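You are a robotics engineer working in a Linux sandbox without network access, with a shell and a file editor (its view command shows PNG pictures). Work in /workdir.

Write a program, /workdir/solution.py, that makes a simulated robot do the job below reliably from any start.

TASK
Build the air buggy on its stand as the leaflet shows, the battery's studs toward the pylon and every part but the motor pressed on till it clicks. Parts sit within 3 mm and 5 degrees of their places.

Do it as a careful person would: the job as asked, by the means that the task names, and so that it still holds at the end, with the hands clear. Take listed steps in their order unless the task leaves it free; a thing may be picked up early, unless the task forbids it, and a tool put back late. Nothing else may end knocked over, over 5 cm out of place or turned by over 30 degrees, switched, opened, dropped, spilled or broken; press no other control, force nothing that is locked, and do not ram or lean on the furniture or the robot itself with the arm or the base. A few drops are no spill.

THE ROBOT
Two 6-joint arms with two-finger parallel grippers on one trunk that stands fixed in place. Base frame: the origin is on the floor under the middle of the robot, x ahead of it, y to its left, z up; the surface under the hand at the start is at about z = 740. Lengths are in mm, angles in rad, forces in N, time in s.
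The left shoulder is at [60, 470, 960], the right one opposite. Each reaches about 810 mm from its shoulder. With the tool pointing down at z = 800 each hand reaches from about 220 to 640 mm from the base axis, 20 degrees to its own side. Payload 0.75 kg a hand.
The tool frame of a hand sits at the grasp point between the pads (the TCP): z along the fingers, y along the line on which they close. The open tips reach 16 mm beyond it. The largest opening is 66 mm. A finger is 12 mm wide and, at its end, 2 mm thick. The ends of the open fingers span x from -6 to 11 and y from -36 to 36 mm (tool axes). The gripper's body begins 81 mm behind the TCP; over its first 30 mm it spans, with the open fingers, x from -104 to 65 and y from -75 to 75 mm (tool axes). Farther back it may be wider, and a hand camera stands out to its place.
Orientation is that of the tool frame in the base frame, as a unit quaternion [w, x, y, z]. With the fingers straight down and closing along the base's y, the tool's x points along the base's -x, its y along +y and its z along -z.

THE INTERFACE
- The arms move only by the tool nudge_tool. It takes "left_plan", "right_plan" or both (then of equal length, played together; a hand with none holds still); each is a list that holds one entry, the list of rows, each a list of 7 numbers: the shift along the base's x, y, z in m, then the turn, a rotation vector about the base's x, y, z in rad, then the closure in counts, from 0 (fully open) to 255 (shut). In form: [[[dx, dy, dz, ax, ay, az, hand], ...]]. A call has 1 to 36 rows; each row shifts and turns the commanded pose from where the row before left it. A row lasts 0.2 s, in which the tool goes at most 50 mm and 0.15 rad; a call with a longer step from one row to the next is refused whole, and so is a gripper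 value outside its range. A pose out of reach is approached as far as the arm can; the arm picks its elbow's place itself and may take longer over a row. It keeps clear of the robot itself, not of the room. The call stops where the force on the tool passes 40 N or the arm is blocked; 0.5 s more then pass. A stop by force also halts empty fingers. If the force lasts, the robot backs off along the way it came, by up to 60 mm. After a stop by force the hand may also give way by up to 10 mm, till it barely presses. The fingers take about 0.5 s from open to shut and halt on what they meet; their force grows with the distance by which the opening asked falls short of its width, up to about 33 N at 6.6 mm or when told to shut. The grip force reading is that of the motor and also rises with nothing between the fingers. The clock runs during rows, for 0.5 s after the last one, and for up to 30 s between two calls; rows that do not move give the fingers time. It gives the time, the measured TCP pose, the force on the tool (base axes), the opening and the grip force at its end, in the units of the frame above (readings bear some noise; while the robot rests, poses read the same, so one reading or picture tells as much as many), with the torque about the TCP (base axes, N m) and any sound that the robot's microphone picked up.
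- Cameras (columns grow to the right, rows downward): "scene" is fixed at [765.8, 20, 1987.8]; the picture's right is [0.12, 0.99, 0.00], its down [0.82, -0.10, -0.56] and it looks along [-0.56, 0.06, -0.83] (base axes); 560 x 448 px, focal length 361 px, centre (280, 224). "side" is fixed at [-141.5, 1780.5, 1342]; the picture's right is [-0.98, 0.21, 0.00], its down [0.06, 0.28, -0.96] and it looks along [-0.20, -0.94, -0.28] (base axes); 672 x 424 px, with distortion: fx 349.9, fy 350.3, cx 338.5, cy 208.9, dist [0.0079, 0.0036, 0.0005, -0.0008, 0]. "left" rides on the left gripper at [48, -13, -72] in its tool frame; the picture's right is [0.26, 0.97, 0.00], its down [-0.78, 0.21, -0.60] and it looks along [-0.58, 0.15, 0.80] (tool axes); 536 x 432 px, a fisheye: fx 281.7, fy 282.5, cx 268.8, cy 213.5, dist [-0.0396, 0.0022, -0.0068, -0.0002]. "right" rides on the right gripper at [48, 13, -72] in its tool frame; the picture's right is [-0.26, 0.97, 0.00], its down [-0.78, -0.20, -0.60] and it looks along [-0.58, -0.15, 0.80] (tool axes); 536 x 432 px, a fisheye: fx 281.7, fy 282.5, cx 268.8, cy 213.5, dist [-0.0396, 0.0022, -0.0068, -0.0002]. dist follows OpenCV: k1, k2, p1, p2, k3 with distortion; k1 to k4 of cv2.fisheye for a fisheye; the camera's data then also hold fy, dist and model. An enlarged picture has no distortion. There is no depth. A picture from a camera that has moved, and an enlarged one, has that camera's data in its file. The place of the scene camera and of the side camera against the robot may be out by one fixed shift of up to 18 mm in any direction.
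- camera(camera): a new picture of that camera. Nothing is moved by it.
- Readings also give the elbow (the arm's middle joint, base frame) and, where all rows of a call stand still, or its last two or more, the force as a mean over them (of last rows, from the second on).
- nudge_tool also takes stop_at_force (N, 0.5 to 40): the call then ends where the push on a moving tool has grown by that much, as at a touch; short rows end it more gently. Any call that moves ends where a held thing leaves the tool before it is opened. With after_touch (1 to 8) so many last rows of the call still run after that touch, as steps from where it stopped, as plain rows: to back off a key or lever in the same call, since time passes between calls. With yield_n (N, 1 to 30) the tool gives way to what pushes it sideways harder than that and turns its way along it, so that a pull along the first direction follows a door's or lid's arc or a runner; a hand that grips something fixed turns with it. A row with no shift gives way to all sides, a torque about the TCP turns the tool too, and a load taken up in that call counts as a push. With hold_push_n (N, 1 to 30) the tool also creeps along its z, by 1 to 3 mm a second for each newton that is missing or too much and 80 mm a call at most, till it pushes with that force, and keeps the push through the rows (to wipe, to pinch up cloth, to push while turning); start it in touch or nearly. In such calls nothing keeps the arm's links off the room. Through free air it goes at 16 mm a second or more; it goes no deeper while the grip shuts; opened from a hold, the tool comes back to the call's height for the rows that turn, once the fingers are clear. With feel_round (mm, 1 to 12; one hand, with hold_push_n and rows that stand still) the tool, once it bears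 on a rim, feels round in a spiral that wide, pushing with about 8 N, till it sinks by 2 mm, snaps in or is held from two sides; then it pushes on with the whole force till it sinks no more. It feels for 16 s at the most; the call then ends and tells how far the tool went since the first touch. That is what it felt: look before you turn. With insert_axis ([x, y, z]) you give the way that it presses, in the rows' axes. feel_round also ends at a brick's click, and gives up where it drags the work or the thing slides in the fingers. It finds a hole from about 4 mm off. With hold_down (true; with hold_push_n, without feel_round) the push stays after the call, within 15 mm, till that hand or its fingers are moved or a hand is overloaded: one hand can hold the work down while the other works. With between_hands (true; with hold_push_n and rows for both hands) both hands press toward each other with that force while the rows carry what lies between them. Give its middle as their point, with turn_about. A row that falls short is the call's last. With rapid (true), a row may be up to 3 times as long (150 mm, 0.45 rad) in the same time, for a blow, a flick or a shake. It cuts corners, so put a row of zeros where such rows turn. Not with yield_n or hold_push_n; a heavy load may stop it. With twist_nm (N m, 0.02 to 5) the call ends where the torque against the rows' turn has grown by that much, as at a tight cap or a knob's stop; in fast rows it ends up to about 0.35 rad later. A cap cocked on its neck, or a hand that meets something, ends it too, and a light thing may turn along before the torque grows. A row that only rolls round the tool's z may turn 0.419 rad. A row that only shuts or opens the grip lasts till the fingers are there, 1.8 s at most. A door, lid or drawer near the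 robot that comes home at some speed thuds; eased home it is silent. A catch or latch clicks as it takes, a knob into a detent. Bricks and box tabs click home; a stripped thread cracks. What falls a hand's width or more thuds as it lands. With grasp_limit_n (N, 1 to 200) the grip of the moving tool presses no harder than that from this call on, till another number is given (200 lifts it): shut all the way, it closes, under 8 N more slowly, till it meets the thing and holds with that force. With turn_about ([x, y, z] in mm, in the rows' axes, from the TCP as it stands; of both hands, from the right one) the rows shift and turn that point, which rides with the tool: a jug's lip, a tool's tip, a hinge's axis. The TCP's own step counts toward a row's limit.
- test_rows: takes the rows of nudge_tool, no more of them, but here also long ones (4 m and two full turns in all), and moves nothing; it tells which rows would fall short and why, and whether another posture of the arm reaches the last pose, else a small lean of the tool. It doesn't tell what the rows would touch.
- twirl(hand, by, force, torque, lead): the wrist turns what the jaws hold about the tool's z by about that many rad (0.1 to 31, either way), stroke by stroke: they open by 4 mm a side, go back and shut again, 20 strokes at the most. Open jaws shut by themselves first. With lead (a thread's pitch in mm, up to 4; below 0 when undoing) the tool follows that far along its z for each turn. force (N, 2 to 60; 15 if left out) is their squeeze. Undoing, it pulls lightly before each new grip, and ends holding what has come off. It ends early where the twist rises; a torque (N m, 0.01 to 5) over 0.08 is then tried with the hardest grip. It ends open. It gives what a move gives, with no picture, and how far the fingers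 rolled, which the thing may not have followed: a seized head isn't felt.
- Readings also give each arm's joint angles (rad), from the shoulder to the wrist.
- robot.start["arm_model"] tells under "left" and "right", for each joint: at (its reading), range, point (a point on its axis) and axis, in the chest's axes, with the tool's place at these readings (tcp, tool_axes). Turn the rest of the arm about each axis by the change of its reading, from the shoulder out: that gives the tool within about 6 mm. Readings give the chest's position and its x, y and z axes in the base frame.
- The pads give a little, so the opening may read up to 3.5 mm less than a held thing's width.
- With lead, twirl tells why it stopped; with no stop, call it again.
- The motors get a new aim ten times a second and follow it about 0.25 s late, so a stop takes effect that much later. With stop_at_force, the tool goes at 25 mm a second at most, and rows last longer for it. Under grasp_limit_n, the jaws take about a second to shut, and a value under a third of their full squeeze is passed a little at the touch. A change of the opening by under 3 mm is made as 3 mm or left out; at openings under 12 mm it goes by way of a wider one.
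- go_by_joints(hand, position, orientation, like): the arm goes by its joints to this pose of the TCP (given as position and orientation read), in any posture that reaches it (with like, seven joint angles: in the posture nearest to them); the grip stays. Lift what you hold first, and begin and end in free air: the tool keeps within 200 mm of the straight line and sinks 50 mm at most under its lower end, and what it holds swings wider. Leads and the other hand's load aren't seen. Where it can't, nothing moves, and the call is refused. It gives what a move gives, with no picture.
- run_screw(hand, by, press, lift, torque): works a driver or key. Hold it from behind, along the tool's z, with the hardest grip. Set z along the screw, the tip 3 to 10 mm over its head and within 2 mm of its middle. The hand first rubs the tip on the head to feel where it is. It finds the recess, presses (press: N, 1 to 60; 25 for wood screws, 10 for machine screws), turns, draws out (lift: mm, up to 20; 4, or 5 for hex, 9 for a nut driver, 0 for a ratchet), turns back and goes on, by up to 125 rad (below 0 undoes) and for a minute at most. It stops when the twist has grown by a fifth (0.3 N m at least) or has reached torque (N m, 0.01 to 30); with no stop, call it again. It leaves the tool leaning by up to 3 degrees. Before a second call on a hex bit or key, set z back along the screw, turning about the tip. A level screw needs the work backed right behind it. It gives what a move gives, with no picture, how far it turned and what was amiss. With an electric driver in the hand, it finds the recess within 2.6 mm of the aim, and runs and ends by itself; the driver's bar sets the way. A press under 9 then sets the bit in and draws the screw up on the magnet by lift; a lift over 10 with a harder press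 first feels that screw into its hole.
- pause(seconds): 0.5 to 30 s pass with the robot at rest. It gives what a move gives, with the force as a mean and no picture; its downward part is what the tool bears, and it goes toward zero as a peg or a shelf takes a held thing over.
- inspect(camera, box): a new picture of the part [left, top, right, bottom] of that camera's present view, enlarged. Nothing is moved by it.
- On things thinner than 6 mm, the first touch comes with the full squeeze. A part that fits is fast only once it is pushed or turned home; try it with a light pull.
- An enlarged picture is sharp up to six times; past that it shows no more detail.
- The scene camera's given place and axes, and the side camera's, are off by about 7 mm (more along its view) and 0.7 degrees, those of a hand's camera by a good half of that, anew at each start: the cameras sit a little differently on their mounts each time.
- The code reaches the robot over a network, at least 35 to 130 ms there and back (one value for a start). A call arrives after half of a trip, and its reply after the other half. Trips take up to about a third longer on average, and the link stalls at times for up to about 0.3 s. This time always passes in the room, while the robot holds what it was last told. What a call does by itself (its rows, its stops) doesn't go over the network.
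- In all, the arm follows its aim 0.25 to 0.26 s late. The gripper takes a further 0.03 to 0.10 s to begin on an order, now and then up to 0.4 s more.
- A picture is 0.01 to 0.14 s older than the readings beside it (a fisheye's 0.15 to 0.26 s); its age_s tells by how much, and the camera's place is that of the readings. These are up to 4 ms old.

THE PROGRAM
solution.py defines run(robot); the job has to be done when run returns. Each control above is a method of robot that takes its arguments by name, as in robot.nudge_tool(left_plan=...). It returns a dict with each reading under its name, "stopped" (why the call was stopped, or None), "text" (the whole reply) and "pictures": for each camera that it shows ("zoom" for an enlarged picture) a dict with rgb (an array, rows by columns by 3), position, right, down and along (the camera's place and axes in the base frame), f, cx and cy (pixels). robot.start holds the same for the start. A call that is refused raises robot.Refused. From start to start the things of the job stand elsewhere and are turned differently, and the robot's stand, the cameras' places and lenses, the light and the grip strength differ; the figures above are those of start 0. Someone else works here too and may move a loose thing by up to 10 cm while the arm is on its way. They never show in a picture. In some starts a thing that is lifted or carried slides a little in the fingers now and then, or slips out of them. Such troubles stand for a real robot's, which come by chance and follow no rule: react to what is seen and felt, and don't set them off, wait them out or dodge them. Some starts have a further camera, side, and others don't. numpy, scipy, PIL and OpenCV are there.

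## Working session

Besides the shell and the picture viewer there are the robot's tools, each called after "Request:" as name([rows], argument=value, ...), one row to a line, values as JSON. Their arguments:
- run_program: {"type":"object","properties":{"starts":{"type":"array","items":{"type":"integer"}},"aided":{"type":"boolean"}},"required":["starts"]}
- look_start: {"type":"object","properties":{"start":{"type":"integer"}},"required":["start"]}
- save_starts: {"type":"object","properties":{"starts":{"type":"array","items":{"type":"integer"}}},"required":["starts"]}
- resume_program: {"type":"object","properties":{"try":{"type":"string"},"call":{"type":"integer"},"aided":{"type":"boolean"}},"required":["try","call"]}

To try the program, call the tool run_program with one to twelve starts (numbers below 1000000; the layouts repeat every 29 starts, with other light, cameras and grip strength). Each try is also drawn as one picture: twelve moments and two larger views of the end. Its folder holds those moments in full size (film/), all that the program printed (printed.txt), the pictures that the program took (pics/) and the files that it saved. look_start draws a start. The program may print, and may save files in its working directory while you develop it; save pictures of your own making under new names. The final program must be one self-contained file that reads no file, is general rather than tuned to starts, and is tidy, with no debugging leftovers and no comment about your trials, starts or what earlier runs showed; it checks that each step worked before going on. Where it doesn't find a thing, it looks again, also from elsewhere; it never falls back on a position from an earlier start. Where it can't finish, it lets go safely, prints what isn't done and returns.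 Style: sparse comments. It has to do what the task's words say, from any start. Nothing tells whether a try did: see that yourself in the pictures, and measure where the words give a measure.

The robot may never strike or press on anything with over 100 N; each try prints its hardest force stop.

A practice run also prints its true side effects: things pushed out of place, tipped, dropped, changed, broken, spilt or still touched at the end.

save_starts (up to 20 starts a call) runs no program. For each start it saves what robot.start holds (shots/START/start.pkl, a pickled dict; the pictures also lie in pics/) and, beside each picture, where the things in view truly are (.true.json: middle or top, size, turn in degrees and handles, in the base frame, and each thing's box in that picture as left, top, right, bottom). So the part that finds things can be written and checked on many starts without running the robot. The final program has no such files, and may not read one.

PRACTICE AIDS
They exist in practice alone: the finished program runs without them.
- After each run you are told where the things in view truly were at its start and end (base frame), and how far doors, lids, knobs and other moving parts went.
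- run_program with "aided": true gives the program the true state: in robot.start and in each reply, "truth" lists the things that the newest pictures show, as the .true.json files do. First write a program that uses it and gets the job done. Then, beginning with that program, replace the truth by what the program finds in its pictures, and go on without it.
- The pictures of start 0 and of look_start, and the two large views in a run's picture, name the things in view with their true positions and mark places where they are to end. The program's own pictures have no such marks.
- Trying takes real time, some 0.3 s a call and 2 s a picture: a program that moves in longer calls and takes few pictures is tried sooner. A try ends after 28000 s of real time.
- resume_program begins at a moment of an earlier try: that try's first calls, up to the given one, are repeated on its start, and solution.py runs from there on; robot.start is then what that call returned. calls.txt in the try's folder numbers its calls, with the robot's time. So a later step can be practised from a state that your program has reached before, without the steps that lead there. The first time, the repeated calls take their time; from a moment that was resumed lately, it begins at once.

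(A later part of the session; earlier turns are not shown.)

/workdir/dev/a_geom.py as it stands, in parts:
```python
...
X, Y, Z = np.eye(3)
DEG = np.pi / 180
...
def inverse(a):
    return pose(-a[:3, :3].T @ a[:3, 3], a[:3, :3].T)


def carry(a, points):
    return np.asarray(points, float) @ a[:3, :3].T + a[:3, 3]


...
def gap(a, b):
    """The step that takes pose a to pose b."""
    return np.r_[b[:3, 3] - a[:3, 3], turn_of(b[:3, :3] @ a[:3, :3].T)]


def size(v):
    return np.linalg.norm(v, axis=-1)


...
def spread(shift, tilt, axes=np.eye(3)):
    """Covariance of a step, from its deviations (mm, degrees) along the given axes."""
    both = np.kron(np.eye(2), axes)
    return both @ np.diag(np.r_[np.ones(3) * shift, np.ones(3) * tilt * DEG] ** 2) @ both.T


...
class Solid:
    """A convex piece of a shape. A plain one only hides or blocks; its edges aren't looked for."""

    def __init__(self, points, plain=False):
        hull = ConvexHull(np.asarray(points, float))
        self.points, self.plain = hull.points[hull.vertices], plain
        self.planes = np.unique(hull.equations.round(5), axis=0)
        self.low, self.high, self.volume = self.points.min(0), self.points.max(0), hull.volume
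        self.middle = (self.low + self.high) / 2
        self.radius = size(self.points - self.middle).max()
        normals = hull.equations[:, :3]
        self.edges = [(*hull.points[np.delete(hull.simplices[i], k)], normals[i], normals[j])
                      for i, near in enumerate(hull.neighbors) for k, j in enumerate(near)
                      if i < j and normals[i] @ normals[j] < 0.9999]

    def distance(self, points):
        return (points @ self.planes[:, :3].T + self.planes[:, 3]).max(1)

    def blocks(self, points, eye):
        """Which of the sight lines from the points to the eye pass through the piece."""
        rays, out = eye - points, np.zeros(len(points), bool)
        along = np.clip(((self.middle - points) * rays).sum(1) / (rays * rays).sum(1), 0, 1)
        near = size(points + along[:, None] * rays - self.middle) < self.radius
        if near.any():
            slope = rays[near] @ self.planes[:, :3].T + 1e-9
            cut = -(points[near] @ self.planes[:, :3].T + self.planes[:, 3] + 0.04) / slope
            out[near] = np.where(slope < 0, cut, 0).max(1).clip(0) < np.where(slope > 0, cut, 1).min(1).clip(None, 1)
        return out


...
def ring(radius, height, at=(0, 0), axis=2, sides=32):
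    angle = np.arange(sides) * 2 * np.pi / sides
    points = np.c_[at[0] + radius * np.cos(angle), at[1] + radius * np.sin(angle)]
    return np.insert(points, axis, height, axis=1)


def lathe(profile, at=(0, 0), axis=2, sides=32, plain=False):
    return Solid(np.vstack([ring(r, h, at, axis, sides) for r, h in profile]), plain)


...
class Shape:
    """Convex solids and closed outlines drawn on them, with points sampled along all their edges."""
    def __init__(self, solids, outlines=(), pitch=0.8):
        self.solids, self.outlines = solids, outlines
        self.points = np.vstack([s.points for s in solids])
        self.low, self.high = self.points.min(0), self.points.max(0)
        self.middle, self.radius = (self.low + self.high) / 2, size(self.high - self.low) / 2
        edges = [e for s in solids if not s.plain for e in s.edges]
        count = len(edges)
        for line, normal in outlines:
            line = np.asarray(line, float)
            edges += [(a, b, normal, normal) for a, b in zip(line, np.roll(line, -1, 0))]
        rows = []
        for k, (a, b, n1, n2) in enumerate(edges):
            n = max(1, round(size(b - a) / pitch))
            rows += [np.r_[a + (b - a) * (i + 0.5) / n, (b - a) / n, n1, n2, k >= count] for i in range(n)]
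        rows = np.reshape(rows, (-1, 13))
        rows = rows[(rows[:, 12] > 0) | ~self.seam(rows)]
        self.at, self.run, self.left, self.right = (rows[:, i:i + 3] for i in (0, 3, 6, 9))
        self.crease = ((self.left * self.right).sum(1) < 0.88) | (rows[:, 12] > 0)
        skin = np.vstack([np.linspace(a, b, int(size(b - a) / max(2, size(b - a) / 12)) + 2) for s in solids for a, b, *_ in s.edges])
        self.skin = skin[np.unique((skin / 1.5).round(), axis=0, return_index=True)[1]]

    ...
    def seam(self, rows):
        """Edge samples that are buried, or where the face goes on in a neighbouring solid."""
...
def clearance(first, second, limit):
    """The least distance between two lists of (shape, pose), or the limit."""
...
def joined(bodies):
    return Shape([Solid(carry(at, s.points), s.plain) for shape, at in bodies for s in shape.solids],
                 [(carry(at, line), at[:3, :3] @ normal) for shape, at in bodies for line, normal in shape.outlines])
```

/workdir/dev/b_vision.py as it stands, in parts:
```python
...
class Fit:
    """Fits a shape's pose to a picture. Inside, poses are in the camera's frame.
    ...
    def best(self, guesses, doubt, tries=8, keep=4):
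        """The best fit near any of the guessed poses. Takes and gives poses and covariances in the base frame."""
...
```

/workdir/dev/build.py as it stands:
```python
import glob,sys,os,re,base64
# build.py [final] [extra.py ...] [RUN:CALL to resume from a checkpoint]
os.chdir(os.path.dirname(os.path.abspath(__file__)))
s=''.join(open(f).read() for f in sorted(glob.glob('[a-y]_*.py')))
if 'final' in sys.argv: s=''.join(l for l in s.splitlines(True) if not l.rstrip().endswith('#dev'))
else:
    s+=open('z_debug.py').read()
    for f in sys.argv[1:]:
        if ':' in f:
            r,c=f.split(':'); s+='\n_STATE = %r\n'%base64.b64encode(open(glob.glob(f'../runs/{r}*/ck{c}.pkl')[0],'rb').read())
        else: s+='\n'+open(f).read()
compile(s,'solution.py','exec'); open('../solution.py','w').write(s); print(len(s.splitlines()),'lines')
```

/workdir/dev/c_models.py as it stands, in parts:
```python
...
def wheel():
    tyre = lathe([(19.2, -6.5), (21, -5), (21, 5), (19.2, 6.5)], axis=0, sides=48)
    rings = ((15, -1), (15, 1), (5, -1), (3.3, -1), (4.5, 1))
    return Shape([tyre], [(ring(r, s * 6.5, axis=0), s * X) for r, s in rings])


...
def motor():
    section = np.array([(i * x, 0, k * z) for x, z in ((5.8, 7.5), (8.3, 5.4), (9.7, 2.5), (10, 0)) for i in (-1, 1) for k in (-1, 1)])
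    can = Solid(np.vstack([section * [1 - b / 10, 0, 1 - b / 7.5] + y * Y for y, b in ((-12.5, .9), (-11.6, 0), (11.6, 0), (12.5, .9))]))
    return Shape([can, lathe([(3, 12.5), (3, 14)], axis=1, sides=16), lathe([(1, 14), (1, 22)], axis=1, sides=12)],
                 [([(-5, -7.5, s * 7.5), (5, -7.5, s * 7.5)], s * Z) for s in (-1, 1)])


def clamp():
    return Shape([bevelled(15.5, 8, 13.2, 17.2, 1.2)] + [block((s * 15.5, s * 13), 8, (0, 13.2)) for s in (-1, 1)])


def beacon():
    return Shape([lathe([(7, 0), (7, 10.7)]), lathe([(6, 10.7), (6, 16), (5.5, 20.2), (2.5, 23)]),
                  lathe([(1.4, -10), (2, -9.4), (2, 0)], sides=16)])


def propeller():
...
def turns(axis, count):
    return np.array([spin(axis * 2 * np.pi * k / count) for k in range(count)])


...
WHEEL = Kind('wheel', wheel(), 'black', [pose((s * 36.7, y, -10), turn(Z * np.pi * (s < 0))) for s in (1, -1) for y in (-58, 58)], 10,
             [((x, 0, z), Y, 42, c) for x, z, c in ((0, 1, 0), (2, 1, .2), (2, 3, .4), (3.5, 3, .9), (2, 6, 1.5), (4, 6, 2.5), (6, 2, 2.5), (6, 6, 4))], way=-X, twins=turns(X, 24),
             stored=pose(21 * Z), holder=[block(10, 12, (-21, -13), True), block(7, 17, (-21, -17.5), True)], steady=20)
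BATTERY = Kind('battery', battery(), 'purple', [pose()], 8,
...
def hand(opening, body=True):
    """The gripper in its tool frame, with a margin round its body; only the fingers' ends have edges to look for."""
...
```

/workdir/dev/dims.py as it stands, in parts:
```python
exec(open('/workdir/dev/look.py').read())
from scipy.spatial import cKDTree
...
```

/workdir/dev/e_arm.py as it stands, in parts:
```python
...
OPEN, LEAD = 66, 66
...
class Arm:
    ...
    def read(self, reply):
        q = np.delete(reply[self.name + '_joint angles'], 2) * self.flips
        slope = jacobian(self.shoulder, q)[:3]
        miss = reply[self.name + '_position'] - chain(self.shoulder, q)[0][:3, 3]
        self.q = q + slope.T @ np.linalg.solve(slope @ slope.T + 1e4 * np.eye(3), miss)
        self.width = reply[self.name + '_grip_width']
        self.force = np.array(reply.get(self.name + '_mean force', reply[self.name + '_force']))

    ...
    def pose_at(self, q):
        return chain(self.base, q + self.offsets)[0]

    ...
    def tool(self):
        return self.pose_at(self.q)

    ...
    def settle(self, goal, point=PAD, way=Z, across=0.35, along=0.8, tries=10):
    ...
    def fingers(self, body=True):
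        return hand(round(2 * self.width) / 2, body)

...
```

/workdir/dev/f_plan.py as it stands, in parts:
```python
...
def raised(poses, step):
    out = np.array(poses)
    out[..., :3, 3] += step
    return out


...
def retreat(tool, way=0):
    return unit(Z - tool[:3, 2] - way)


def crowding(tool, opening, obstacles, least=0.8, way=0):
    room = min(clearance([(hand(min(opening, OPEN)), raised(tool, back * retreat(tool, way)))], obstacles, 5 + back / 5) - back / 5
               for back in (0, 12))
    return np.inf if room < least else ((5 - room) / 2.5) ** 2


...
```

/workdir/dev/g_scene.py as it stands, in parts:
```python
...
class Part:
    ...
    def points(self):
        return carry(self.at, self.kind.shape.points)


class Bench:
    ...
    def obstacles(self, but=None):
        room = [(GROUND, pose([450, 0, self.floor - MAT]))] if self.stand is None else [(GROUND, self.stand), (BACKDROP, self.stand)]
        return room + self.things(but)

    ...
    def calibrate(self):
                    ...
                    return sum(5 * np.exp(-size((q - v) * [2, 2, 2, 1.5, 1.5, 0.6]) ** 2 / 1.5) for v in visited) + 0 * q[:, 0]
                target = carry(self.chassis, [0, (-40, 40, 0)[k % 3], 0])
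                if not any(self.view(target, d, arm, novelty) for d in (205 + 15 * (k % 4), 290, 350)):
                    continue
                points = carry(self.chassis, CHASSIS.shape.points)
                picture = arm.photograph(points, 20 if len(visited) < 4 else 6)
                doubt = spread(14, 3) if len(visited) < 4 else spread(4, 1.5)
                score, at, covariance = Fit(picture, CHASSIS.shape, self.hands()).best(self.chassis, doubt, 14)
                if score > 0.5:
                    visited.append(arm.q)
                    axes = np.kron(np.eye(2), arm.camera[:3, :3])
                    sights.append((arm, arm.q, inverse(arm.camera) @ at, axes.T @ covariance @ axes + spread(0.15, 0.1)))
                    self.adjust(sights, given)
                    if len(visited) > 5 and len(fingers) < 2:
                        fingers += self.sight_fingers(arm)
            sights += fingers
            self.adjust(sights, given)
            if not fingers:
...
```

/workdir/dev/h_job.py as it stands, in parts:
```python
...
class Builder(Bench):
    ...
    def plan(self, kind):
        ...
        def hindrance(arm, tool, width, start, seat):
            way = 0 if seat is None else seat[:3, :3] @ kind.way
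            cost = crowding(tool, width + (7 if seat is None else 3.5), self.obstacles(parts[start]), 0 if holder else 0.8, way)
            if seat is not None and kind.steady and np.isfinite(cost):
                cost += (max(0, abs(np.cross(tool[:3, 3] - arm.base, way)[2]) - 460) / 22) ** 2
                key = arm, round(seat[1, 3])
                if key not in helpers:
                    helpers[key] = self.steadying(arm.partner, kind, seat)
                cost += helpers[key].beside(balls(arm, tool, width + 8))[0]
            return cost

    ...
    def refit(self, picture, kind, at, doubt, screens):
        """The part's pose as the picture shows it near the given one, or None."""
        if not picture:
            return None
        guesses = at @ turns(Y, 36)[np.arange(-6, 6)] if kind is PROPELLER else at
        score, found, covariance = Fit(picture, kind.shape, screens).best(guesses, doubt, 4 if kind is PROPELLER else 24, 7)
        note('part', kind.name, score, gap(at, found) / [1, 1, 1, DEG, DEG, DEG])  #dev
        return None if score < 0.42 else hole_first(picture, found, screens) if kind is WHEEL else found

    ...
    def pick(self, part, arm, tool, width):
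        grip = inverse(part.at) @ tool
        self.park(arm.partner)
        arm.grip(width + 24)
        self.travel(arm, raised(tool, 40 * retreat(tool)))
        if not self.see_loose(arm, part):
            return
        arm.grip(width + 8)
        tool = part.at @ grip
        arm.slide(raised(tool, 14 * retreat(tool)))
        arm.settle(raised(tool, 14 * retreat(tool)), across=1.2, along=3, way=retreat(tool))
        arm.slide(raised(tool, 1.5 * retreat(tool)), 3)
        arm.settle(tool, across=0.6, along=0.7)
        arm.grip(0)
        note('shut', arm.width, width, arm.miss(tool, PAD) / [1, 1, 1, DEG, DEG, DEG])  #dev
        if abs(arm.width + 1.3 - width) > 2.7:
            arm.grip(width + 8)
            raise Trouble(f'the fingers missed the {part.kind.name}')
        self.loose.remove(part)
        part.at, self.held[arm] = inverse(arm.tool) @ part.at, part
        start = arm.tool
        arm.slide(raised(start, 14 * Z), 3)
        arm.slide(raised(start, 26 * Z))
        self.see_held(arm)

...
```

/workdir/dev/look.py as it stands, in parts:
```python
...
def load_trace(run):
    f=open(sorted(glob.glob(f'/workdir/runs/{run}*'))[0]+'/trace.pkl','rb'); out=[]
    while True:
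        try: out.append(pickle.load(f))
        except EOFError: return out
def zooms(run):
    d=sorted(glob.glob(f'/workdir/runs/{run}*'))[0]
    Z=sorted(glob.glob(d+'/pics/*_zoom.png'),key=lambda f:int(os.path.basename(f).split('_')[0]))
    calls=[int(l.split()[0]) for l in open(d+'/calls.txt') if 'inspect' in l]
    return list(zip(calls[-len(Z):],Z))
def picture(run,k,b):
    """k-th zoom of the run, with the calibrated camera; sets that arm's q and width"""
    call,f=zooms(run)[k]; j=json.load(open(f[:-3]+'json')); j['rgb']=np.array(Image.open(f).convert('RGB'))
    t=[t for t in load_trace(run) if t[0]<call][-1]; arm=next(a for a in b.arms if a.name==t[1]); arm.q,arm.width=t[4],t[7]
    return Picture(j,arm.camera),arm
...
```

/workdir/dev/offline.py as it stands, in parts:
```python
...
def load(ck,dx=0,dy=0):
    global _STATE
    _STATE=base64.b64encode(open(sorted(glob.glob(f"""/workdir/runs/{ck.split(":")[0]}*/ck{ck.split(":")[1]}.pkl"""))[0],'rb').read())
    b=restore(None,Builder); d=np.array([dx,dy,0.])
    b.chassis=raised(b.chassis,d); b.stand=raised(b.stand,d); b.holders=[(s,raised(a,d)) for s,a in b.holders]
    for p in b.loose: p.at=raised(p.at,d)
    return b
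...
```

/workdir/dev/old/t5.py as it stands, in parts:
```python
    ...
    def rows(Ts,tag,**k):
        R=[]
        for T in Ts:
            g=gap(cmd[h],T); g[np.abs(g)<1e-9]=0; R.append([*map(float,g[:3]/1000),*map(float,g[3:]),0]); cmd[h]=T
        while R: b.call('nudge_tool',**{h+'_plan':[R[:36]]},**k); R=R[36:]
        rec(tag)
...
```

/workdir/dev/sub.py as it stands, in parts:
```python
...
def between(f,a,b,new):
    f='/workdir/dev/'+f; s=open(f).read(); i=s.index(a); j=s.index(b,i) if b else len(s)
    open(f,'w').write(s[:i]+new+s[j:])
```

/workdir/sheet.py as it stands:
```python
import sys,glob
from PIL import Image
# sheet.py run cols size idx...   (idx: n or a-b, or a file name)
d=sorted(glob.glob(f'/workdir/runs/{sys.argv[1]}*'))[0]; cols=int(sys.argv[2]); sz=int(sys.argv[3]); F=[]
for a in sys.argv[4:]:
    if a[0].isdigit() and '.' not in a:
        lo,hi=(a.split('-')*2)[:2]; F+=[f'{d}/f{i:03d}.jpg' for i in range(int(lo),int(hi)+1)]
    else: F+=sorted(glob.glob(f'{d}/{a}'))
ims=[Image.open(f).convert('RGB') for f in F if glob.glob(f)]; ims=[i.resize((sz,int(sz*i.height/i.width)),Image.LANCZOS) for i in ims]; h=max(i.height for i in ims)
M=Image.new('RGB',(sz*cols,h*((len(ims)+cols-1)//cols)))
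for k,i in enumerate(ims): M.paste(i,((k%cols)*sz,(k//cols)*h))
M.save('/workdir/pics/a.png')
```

View /workdir/pics/a.png

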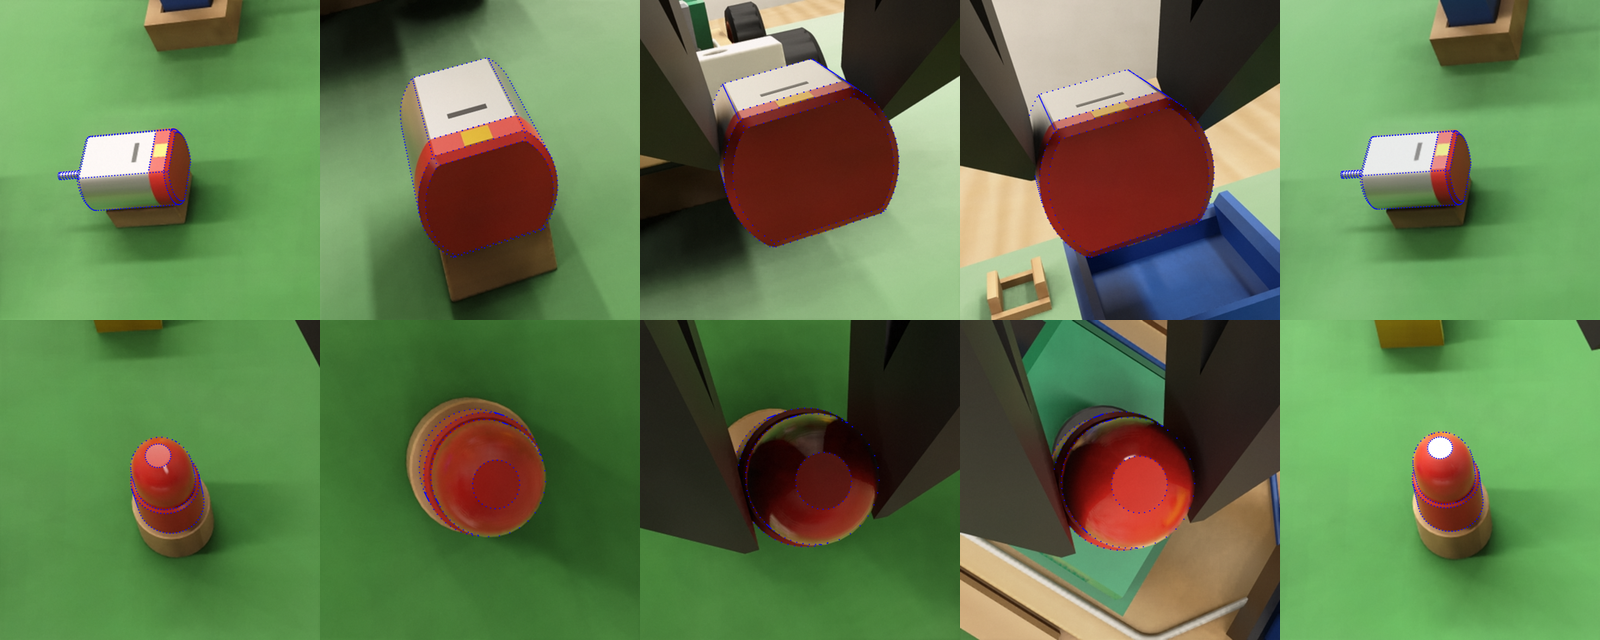

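```bash
cd /workdir/dev; cat > /tmp/e1.py <<'E'
from sub import *
between('c_models.py','def motor():','def clamp():','''def motor():
    def section(y, bevel):
        angles = np.linspace(-1, 1, 9) * np.arcsin((7.5 - bevel) / (10 - bevel))
        return [(s * (10 - bevel) * np.cos(a), y, (10 - bevel) * np.sin(a)) for a in angles for s in (-1, 1)]

    can = Solid(section(-12.6, 0.9) + section(-11.7, 0) + section(11.7, 0) + section(12.6, 0.9))
    return Shape([can, lathe([(3, 12.6), (3, 14)], axis=1, sides=16), lathe([(1, 14), (1, 22)], axis=1, sides=12)],
                 [([(-6, -7.6, s * 7.5), (6, -7.6, s * 7.5)], s * Z) for s in (-1, 1)])


''')
between('c_models.py','def beacon():','def propeller():','''def beacon():
    dome = [(6.2 * np.cos(a), 16.7 + 7.1 * np.sin(a)) for a in np.linspace(0, 1.156, 6)]
    return Shape([lathe([(7, 0), (7, 10.8)]), lathe([(6.2, 10.8), *dome]), lathe([(1.4, -10), (2, -9.4), (2, 0)], sides=16)])


''')
E
cat sub.py; python /tmp/e1.py; grep -n "def motor" -A12 c_models.py | head -30; cd ..; grep -hE 'part (pylon|wheel) 0.[45]|part pylon|buggy 0.(5|6[0-3])' runs/030_start4/log.txt runs/030_start0/log.txt | cut -c1-50; grep -h shut runs/030_start4/log.txt | cut -c1-100
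```

```text
def sub(f,*pairs):
    f='/workdir/dev/'+f; s=open(f).read()
    for a,b in pairs:
        assert s.count(a)==1,(f,s.count(a),a); s=s.replace(a,b)
    open(f,'w').write(s)
def between(f,a,b,new):
    f='/workdir/dev/'+f; s=open(f).read(); i=s.index(a); j=s.index(b,i) if b else len(s)
    open(f,'w').write(s[:i]+new+s[j:])
54:def motor():
55-    section = np.array([(i * x, 0, k * z) for x, z in ((5.8, 7.5), (8.3, 5.4), (9.7, 2.5), (10, 0)) for i in (-1, 1) for k in (-1, 1)])
56-    can = Solid(np.vstack([section * [1 - b / 10, 0, 1 - b / 7.5] + y * Y for y, b in ((-12.5, .9), (-11.6, 0), (11.6, 0), (12.5, .9))]))
57-    return Shape([can, lathe([(3, 12.5), (3, 14)], axis=1, sides=16), lathe([(1, 14), (1, 22)], axis=1, sides=12)],
58-                 [([(-5, -7.5, s * 7.5), (5, -7.5, s * 7.5)], s * Z) for s in (-1, 1)])
59-
60-
61-def clamp():
62-    return Shape([bevelled(15.5, 8, 13.2, 17.2, 1.2)] + [block((s * 15.5, s * 13), 8, (0, 13.2)) for s in (-1, 1)])
63-
64-
65-def beacon():
66-    return Shape([lathe([(7, 0), (7, 10.7)]), lathe([(6, 10.7), (6, 16), (5.5, 20.2), (2.5, 23)]),
[272 p55 221s] part wheel 0.59 [ 0.02 -0.05 -0.06 
[291 p57 239s] part wheel 0.57 [-0.06 -0.13 -0.16 
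[319 p60 269s] part wheel 0.57 [-0.2   0.3  -0.63 
[326 p62 278s] part wheel 0.57 [ 0.12  0.27 -0.1  
[341 p64 298s] part wheel 0.56 [-0.09 -0.02  0.05 
[360 p66 318s] part wheel 0.56 [-0.03  0.01 -0.01 
[657 p109 558s] part pylon 0.81 [-0.21  0.76  0.48
[671 p110 564s] part pylon 0.63 [-0.62  0.46  0.17
[676 p112 569s] part pylon 0.61 [ 0.06  0.47 -0.1 
[681 p114 573s] part pylon 0.62 [ 0.02 -0.08 -0.01
[700 p116 585s] part pylon 0.60 [ 0.16  0.86  0.03
[854 p138 689s] buggy 0.63 [ 0.23  0.63  0.42  0.0
[868 p140 702s] buggy 0.63 [ 0.34  0.37  0.38  0.0
[886 p142 714s] buggy 0.60 [ 0.07  0.19  0.44  0.1
[914 p146 744s] buggy 0.60 [-0.4  -0.36  0.34 -0.0
[919 p148 747s] buggy 0.59 [-0.24 -0.63  0.43 -0.1
[937 p150 759s] buggy 0.59 [-0.61 -0.47  0.37 -0.1
[213 p50 165s] part wheel 0.59 [ 0.05  0.04  0.13 
[264 p56 214s] part wheel 0.59 [ 0.01 -0.02  0.   
[282 p58 232s] part wheel 0.55 [-0.06 -0.07 -0.08 
[295 p59 249s] part wheel 0.53 [ 1.01 -0.52  0.16 
[309 p60 256s] part wheel 0.49 [-0.35 -0.03  0.15 
[314 p61 266s] buggy 0.60 [ 0.42 -0.52  0.29 -0.21
[316 p62 267s] part wheel 0.56 [ 0.06  0.02 -0.09 
[330 p64 285s] part wheel 0.54 [-0.11  0.    0.04 
[356 p66 311s] part wheel 0.55 [-0.08  0.01  0.04 
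[388 p68 336s] part wheel 0.59 [-0.35 -0.43  1.95 
[178 p42 129s] shut 40.60 42 [-0.28  0.03  0.82 -0.07 -0.08 -0.06]
[247 p50 194s] shut 40.90 42 [ 0.22  1.04  0.27 -0.15 -0.21 -0.53]
[315 p59 265s] shut 40.90 42 [-0.23 -0.12  0.19 -0.   -0.07 -0.2 ]
[379 p67 338s] shut 40.20 42 [ 0.34 -0.01  0.86  0.05  0.01  0.11]
[444 p75 396s] shut 25.20 26.50 [ 0.13 -0.53  0.19 -0.08 -0.11  0.14]
[498 p83 434s] shut 36.00 37.30 [ 0.28 -0.16 -0.21  0.06 -0.39 -0.16]
[547 p91 468s] shut 14.70 16 [-0.1   0.05 -0.26  0.09 -0.3  -0.2 ]
[599 p101 506s] shut 12.90 14.00 [-0.48 -0.15  0.65  0.03  0.1   0.16]
[667 p109 561s] shut 24.80 25.80 [ 0.95 -0.06 -0.09 -0.13 -0.03 -0.56]
[715 p117 593s] shut 18.20 20 [-0.42 -0.48  0.01 -0.24  0.27  0.16]
[767 p125 626s] shut 30.40 31 [ 0.16 -0.27 -0.37 -0.35 -0.12 -0.23]
[814 p133 660s] shut 10.50 12 [-0.26 -0.5  -0.44 -0.18  0.37 -0.09]
[846 p136 679s] shut 10.50 12 [ 0.76 -0.7   0.62 -0.32 -0.39  0.3 ]
[906 p144 734s] shut 12.20 14 [-0.15  0.33  0.49  0.22 -0.05 -0.  ]Traceback (most recent call last):
  File "/tmp/e1.py", line 1, in <module>
    from sub import *
ModuleNotFoundError: No module named 'sub'
```

```bash
cd /workdir/dev; PYTHONPATH=. python /tmp/e1.py; cd ..; cat > ed <<'E'
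#!/bin/bash
# ed <<'E' python code using sub/between E
cd /workdir/dev; (echo 'from sub import *'; cat) | python - && python build.py "$@"
E
chmod +x ed; python sheet.py 030_start4 4 390 59 63 109 113 139 141 145 147
```

```text
(no output)
```

View /workdir/pics/a.png

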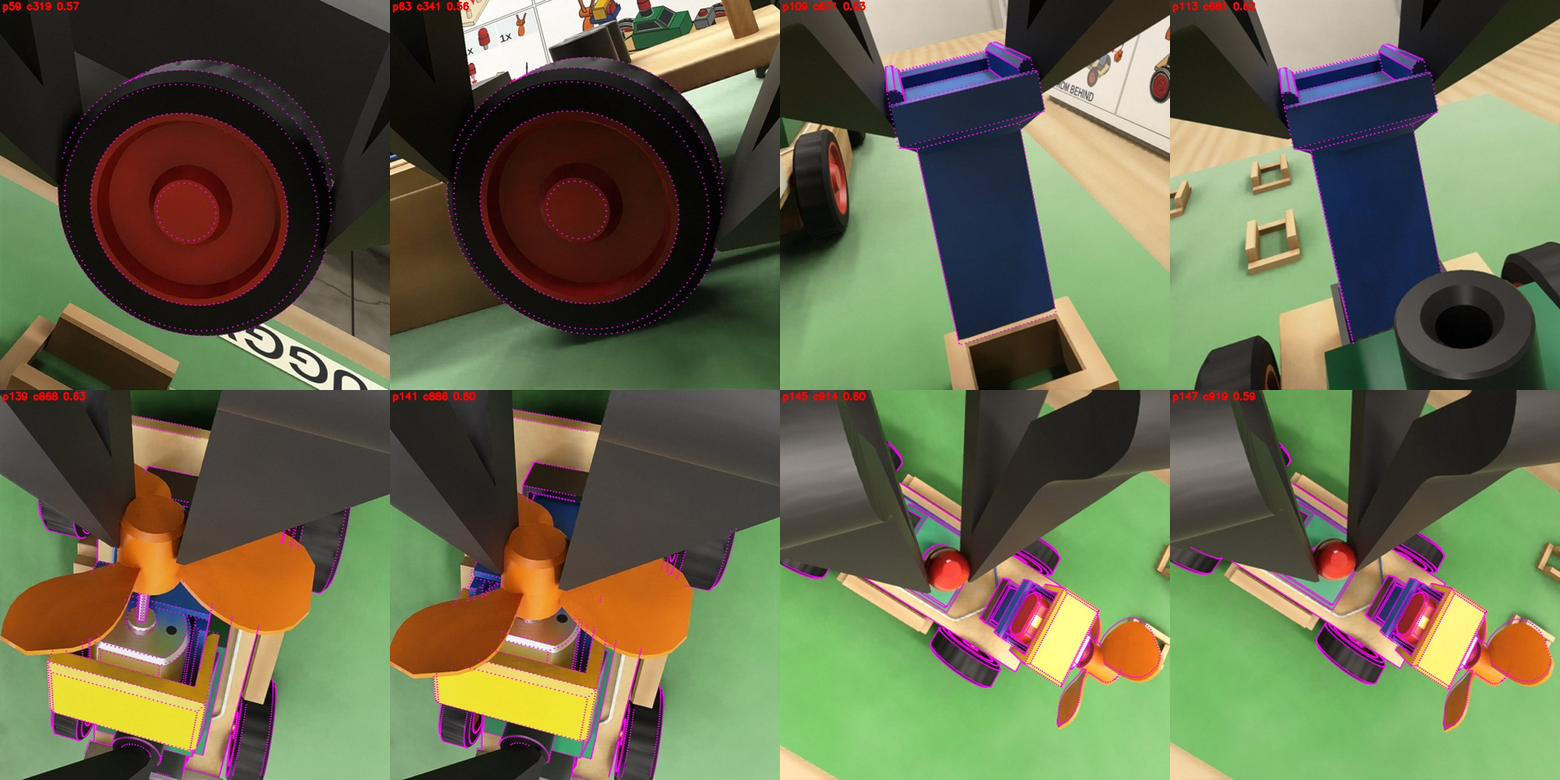

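```bash
cd /workdir/dev; cat > /tmp/t4.py <<'E'
exec(open('/workdir/dev/look.py').read())
import copy,re
W2=copy.deepcopy(WHEEL.shape); W2.crease=(W2.left*W2.right).sum(1)>0.99999
W3=Shape(WHEEL.shape.solids,WHEEL.shape.outlines+[(ring(13.8,s*6.5,axis=0),s*X) for s in (-1,1)]); W3.crease=(W3.left*W3.right).sum(1)>0.99999
for run,ck,calls in (('030_start0',163,None),('030_start4',169,None),('030_start8',166,None)):
    b=load(f'{run}:{ck}'); Z=[c for c,_ in zooms(run)]; T=load_trace(run)
    L=[l for l in open(f'/workdir/runs/{run}/log.txt')]
    for i,l in enumerate(L):
        if ' shut ' in l and ' 42 ' in l:
            c0=int(l[1:].split()[0]); nxt=[m for m in L[i:i+40] if 'part wheel' in m][:2]
            t=[t for t in T if t[0]==c0][0]; arm=next(a for a in b.arms if a.name==t[1]); tool=arm.pose_at(t[4])
            part=min([p for p in b.loose if p.kind is WHEEL],key=lambda p:size(p.at[:3,3]-tool[:3,3]))
            if size(part.at[:3,3]-tool[:3,3])>25: continue
            held=inverse(tool)@part.at
            for m in nxt:
                c=int(m[1:].split()[0]); p,arm=picture(run,Z.index(c),b); scr=[(arm.fingers(False),arm.tool)]
                R=[Fit(p,sh,scr).best(arm.tool@held,spread(2,2),24,7) for sh in (WHEEL.shape,W2,W3)]
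                print(run,c,np.round([r[0] for r in R],2),gap(R[0][1],R[1][1])/[1,1,1,DEG,DEG,DEG],gap(R[0][1],R[2][1])/[1,1,1,DEG,DEG,DEG])
E
python /tmp/t4.py
```

```text
Traceback (most recent call last):
  File "/tmp/t4.py", line 11, in <module>
    t=[t for t in T if t[0]==c0][0]; arm=next(a for a in b.arms if a.name==t[1]); tool=arm.pose_at(t[4])
                                                                                       ~~~~~~~~~~~^^^^^^
  File "sol", line 620, in pose_at
  File "sol", line 538, in chain
TypeError: can't multiply sequence by non-int of type 'numpy.float64'
```

```bash
cd /workdir/dev; sed -i 's/Z=\[c for/ZZ=[c for/; s/Z\.index/ZZ.index/' /tmp/t4.py; python /tmp/t4.py
```

```text
030_start0 175 [0.71 0.87 0.78] [-0.01  0.01  0.06 -0.06 -0.02 -0.04] [-0.03  0.02  0.13 -0.13 -0.04 -0.05]
030_start0 180 [0.67 0.84 0.78] [-0.01  0.03  0.03 -0.05  0.01 -0.  ] [-0.01  0.03  0.04 -0.04  0.02  0.  ]
030_start0 243 [0.61 0.7  0.76] [ 0.36  0.06 -0.86  0.03  0.28  0.07] [ 0.2   0.01 -0.46  0.02  0.18  0.08]
030_start0 249 [0.6  0.72 0.7 ] [-0.01  0.02  0.02  0.03 -0.01 -0.03] [-0.04  0.07  0.08 -0.07 -0.01 -0.03]
030_start0 309 [0.49 0.68 0.62] [ 0.01  0.    0.01 -0.05  0.01  0.04] [0.04 0.   0.02 0.04 0.   0.06]
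030_start0 316 [0.55 0.79 0.67] [ 0.   -0.    0.   -0.1   0.05  0.03] [-0.01 -0.    0.01 -0.09  0.06  0.03]
030_start0 388 [0.59 0.7  0.73] [ 0.02  0.01 -0.03  0.1   0.01  0.02] [ 0.01  0.01 -0.01  0.08  0.02  0.04]
030_start0 391 [0.62 0.71 0.68] [ 0.   -0.01 -0.03  0.03 -0.01  0.  ] [ 0.   -0.01 -0.02  0.07  0.02 -0.  ]
030_start4 182 [0.75 0.84 0.73] [-0.   -0.    0.02 -0.01  0.01  0.  ] [-0.01 -0.    0.03 -0.    0.02  0.01]
030_start4 187 [0.75 0.81 0.73] [-0.02  0.01  0.07  0.03 -0.    0.04] [-0.03  0.05  0.09  0.03  0.01  0.05]
030_start4 251 [0.61 0.74 0.73] [ 0.01  0.01 -0.02 -0.03  0.02  0.02] [ 0.    0.01 -0.01 -0.05  0.03  0.05]
030_start4 257 [0.63 0.76 0.76] [-0.    0.    0.    0.01  0.   -0.01] [-0.01  0.01  0.01 -0.02  0.04 -0.01]
030_start4 319 [0.61 0.84 0.73] [ 0.   -0.    0.    0.02 -0.02 -0.  ] [ 0.01 -0.    0.01  0.07 -0.03  0.01]
030_start4 326 [0.6 0.8 0.7] [ 0.01 -0.   -0.    0.31  0.01  0.01] [-0.01 -0.    0.    0.28 -0.02 -0.  ]
030_start4 383 [0.68 0.88 0.81] [-0.01 -0.   -0.01 -0.06 -0.01 -0.05] [ 0.    0.   -0.02 -0.06 -0.15 -0.07]
030_start4 389 [0.67 0.82 0.77] [ 0.01  0.   -0.01  0.26  0.   -0.01] [-0.02  0.01 -0.02  0.35  0.16  0.06]
030_start8 179 [0.65 0.79 0.73] [ 0.    0.   -0.   -0.    0.01  0.03] [-0.24 -0.24  0.69 -0.06 -0.17 -0.01]
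030_start8 185 [0.71 0.75 0.69] [ 0.1  -0.15  0.29 -0.08  0.05  0.03] [ 0.22 -0.29  0.61 -0.05  0.11  0.08]
030_start8 247 [0.72 0.88 0.79] [ 0.01  0.   -0.01 -0.03  0.05  0.05] [-0.01  0.    0.   -0.07  0.11  0.03]
030_start8 252 [0.68 0.81 0.69] [ 0.02 -0.   -0.02  0.05  0.05  0.01] [ 0.01 -0.   -0.01  0.06  0.07  0.01]
030_start8 319 [0.65 0.76 0.74] [ 0.03 -0.   -0.01 -0.07 -0.04 -0.03] [-0.01  0.   -0.    0.01  0.06  0.04]
030_start8 324 [0.63 0.76 0.74] [ 0.03 -0.02 -0.02 -0.09 -0.02 -0.04] [ 0.01 -0.01 -0.01 -0.14  0.03 -0.05]
```

```bash
cd /workdir; ./ed <<'E'
sub('a_geom.py',
('''    """A convex piece of a shape. A plain one only hides or blocks; its edges aren't looked for."""

    def __init__(self, points, plain=False):
        hull = ConvexHull(np.asarray(points, float))
        self.points, self.plain = hull.points[hull.vertices], plain
''','''    """A convex piece of a shape. A plain one only hides or blocks; a dull one shows no edges but its outline."""

    def __init__(self, points, plain=False, dull=False):
        hull = ConvexHull(np.asarray(points, float))
        self.points, self.plain, self.dull = hull.points[hull.vertices], plain, dull
'''),
('''def lathe(profile, at=(0, 0), axis=2, sides=32, plain=False):
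    return Solid(np.vstack([ring(r, h, at, axis, sides) for r, h in profile]), plain)''',
'''def lathe(profile, at=(0, 0), axis=2, sides=32, **looks):
    return Solid(np.vstack([ring(r, h, at, axis, sides) for r, h in profile]), **looks)'''),
('''        edges = [e for s in solids if not s.plain for e in s.edges]
        count = len(edges)
''','''        edges = [(*e, -1 if s.dull else 0.88) for s in solids if not s.plain for e in s.edges]
'''),
('edges += [(a, b, normal, normal) for','edges += [(a, b, normal, normal, 2) for'),
('for k, (a, b, n1, n2) in enumerate(edges):','for a, b, n1, n2, sharp in edges:'),
('n1, n2, k >= count]','n1, n2, sharp]'),
('rows[(rows[:, 12] > 0) | ~self.seam(rows)]','rows[(rows[:, 12] > 1) | ~self.seam(rows)]'),
('self.crease = ((self.left * self.right).sum(1) < 0.88) | (rows[:, 12] > 0)','self.crease = (self.left * self.right).sum(1) < rows[:, 12]'),
('Solid(carry(at, s.points), s.plain)','Solid(carry(at, s.points), s.plain, s.dull)'))
sub('c_models.py',
('axis=0, sides=48)','axis=0, sides=48, dull=True)'),
('''[((x, 0, z), Y, 42, c) for x, z, c in ((0, 1, 0), (2, 1, .2), (2, 3, .4), (3.5, 3, .9), (2, 6, 1.5), (4, 6, 2.5), (6, 2, 2.5), (6, 6, 4))], way=-X, twins=turns(X, 24),
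             stored=''','''[((x, 0, z), Y, 42, c) for x, z, c in ((0, 1, 0), (2, 1, .2), (2, 3, .4), (3.5, 3, .9), (2, 6, 1.5), (4, 4.5, 1.5),
                                                    (5.5, 4.5, 2.2), (4, 6, 2.5), (6, 2, 2.5), (6, 6, 4))],
             way=-X, twins=turns(X, 24), stored='''))
sub('f_plan.py',
('''def crowding(tool, opening, obstacles, least=0.8, way=0):
    room = min(clearance([(hand(min(opening, OPEN)), raised(tool, back * retreat(tool, way)))], obstacles, 5 + back / 5) - back / 5
               for back in (0, 12))
''','''def crowding(tool, opening, obstacles, least, way=0):
    room = min(clearance([(hand(min(opening, OPEN)), raised(tool, back * retreat(tool, way)))], obstacles, 5 + back / 5) - back / 5
               for back in (0, 12))
'''))
sub('h_job.py',
('''            cost = crowding(tool, width + (7 if seat is None else 3.5), self.obstacles(parts[start]), 0 if holder else 0.8, way)''',
'''            least = (0.8 if seat is None else 0.1) - 0.8 * bool(holder)
            cost = crowding(tool, width + (7 if seat is None else 2.5), self.obstacles(parts[start]), least, way)'''),
('score < 0.42 else hole_first','score < 0.48 else hole_first'),
('arm.settle(tool, across=0.6, along=0.7)','arm.settle(tool, across=0.7, along=0.8, tries=7)'))
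sub('g_scene.py',('if score > 0.5:\n                            self.loose','if score > 0.58:\n                            self.loose'))
E
cd dev; time python offline.py "[(100,-150),(50,-50)]" & cd /workdir/dev; time python offline.py "[(50,0),(50,-150)]" > /tmp/o2.txt; wait; cat /tmp/o2.txt
```

```text
1585 lines
layout 100 -150
  wheel 4.7 [('right', 30, 42.0, [497, -185, 788])] 1275 7.7s
  wheel 7.2 [('right', 35, 42.0, [571, -185, 788])] 947 9.6s
  wheel 9.2 [('right', 46, 42.0, [497, -69, 788])] 365 10.3s
  wheel 12.3 [('left', 20, 42.0, [419, -27, 787]), ('right', 30, 42.0, [571, -69, 788])] 334 2.3s
  battery 1.8 [('right', 10, 26.5, [534, -127, 798])] 48 0.7s
  cab 10.3 [('left', 40, 59.0, [419, -27, 766]), ('right', 20, 37.3, [534, -127, 798])] 8 0.5s
  switch 0.6 [('right', 10, 26.0, [534, -181, 809])] 78 0.7s
  bumper 1.8 [('right', 0, 14.0, [534, -216, 798])] 98 0.6s
  pylon 0.8 [('right', 30, 31.0, [534, -65, 798])] 2 0.3s
  motor 4.6 [('right', 30, 20.0, [534, -65, 853])] 66 0.5s
  clamp 1.1 [('right', 40, 31.0, [534, -65, 847])] 16 0.1s
  propeller 9.2 [('right', 9, 12.0, [419, -27, 766]), ('left', 20, 12.0, [534, -51, 853])] 22 1.5s
  beacon 1.2 [('right', 9, 14.0, [534, -116, 845])] 490 1.5s
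layout 50 -50
  wheel 0.8 [('left', 0, 42.0, [521, 31, 788])] 133 1.9s
  wheel 1.7 [('left', 0, 42.0, [447, 31, 788])] 226 3.8s
  wheel 5.7 [('right', 35, 42.0, [521, -85, 788])] 390 2.1s
  wheel 9.2 [('left', 0, 42.0, [369, 23, 787]), ('right', 15, 42.0, [447, -85, 788])] 804 10.6s
  battery 2.3 [('right', 20, 26.5, [484, -27, 798])] 46 0.3s
  cab 1.1 [('left', 40, 37.3, [484, -27, 798])] 6 0.1s
  switch 0.6 [('right', 10, 16.0, [484, -81, 809])] 68 0.4s
  bumper 0.7 [('right', 0, 14.0, [484, -116, 798])] 54 0.3s
  pylon 0.9 [('right', 40, 25.8, [484, 35, 798])] 2 0.1s
  motor 5.0 [('right', 40, 20.0, [484, 35, 853])] 48 0.3s
  clamp 1.5 [('right', 40, 31.0, [484, 35, 847])] 10 0.0s
  propeller 8.6 [('right', 1, 12.0, [369, -27, 766]), ('left', 20, 12.0, [484, 49, 853])] 14 0.4s
  beacon 1.4 [('right', 19, 14.0, [484, -16, 845])] 324 1.0s
layout 50 0
  wheel 0.9 [('left', 0, 42.0, [521, 81, 788])] 238 1.8s
  wheel 1.5 [('left', 0, 42.0, [447, 81, 788])] 300 2.1s
  wheel 8.5 [('left', 40, 42.0, [447, -35, 788])] 630 2.7s
  wheel 9.3 [('left', 0, 42.0, [369, -2, 787]), ('right', 11, 42.0, [521, -35, 788])] 507 2.6s
  battery 3.2 [('right', 40, 26.5, [484, 23, 798])] 36 0.4s
  cab 0.7 [('left', 30, 37.3, [484, 23, 798])] 10 0.3s
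  switch 1.2 [('right', 30, 16.0, [484, -31, 809])] 104 0.6s
  bumper 1.0 [('right', 10, 14.0, [484, -66, 798])] 52 0.5s
  pylon 2.4 [('right', 50, 25.8, [484, 85, 798])] 8 0.3s
  motor 7.0 [('right', 50, 20.0, [484, 85, 853])] 10 0.2s
  clamp 3.2 [('right', 50, 31.0, [484, 85, 847])] 4 0.1s
  propeller 8.6 [('right', 9, 12.0, [369, -27, 766]), ('left', 20, 12.0, [484, 99, 853])] 6 1.5s
  beacon 1.6 [('right', 30, 14.0, [484, 34, 845])] 182 1.0s
layout 50 -150
  wheel 1.9 [('right', 31, 42.0, [521, -185, 788])] 843 7.7s
  wheel 3.3 [('right', 31, 42.0, [447, -185, 788])] 1318 13.8s
  wheel 5.1 [('right', 25, 42.0, [521, -69, 788])] 1006 6.9s
  wheel 8.8 [('right', 41, 42.0, [447, -69, 788])] 372 5.6s
  battery 0.8 [('right', 0, 26.5, [484, -127, 798])] 36 0.1s
  cab 7.0 [('left', 30, 37.3, [369, -27, 766]), ('right', 0, 37.3, [484, -127, 798])] 18 0.1s
  switch 0.4 [('right', 0, 16.0, [484, -181, 809])] 56 0.2s
  bumper 1.0 [('right', 10, 14.0, [484, -216, 798])] 66 0.4s
  pylon 0.1 [('right', 20, 31.0, [484, -65, 798])] 2 0.0s
  motor 3.3 [('right', 20, 20.0, [484, -65, 853])] 88 0.4s
  clamp 0.7 [('right', 20, 31.0, [484, -65, 847])] 20 0.1s
  propeller 8.3 [('right', 1, 12.0, [369, -52, 766]), ('left', 20, 12.0, [484, -51, 853])] 4 0.4s
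  beacon 0.7 [('right', 1, 14.0, [484, -116, 845])] 546 2.3s
real	2m21.656s
user	2m20.803s
sys	0m0.877s

real	2m26.703s
user	2m26.061s
sys	0m0.985s
```

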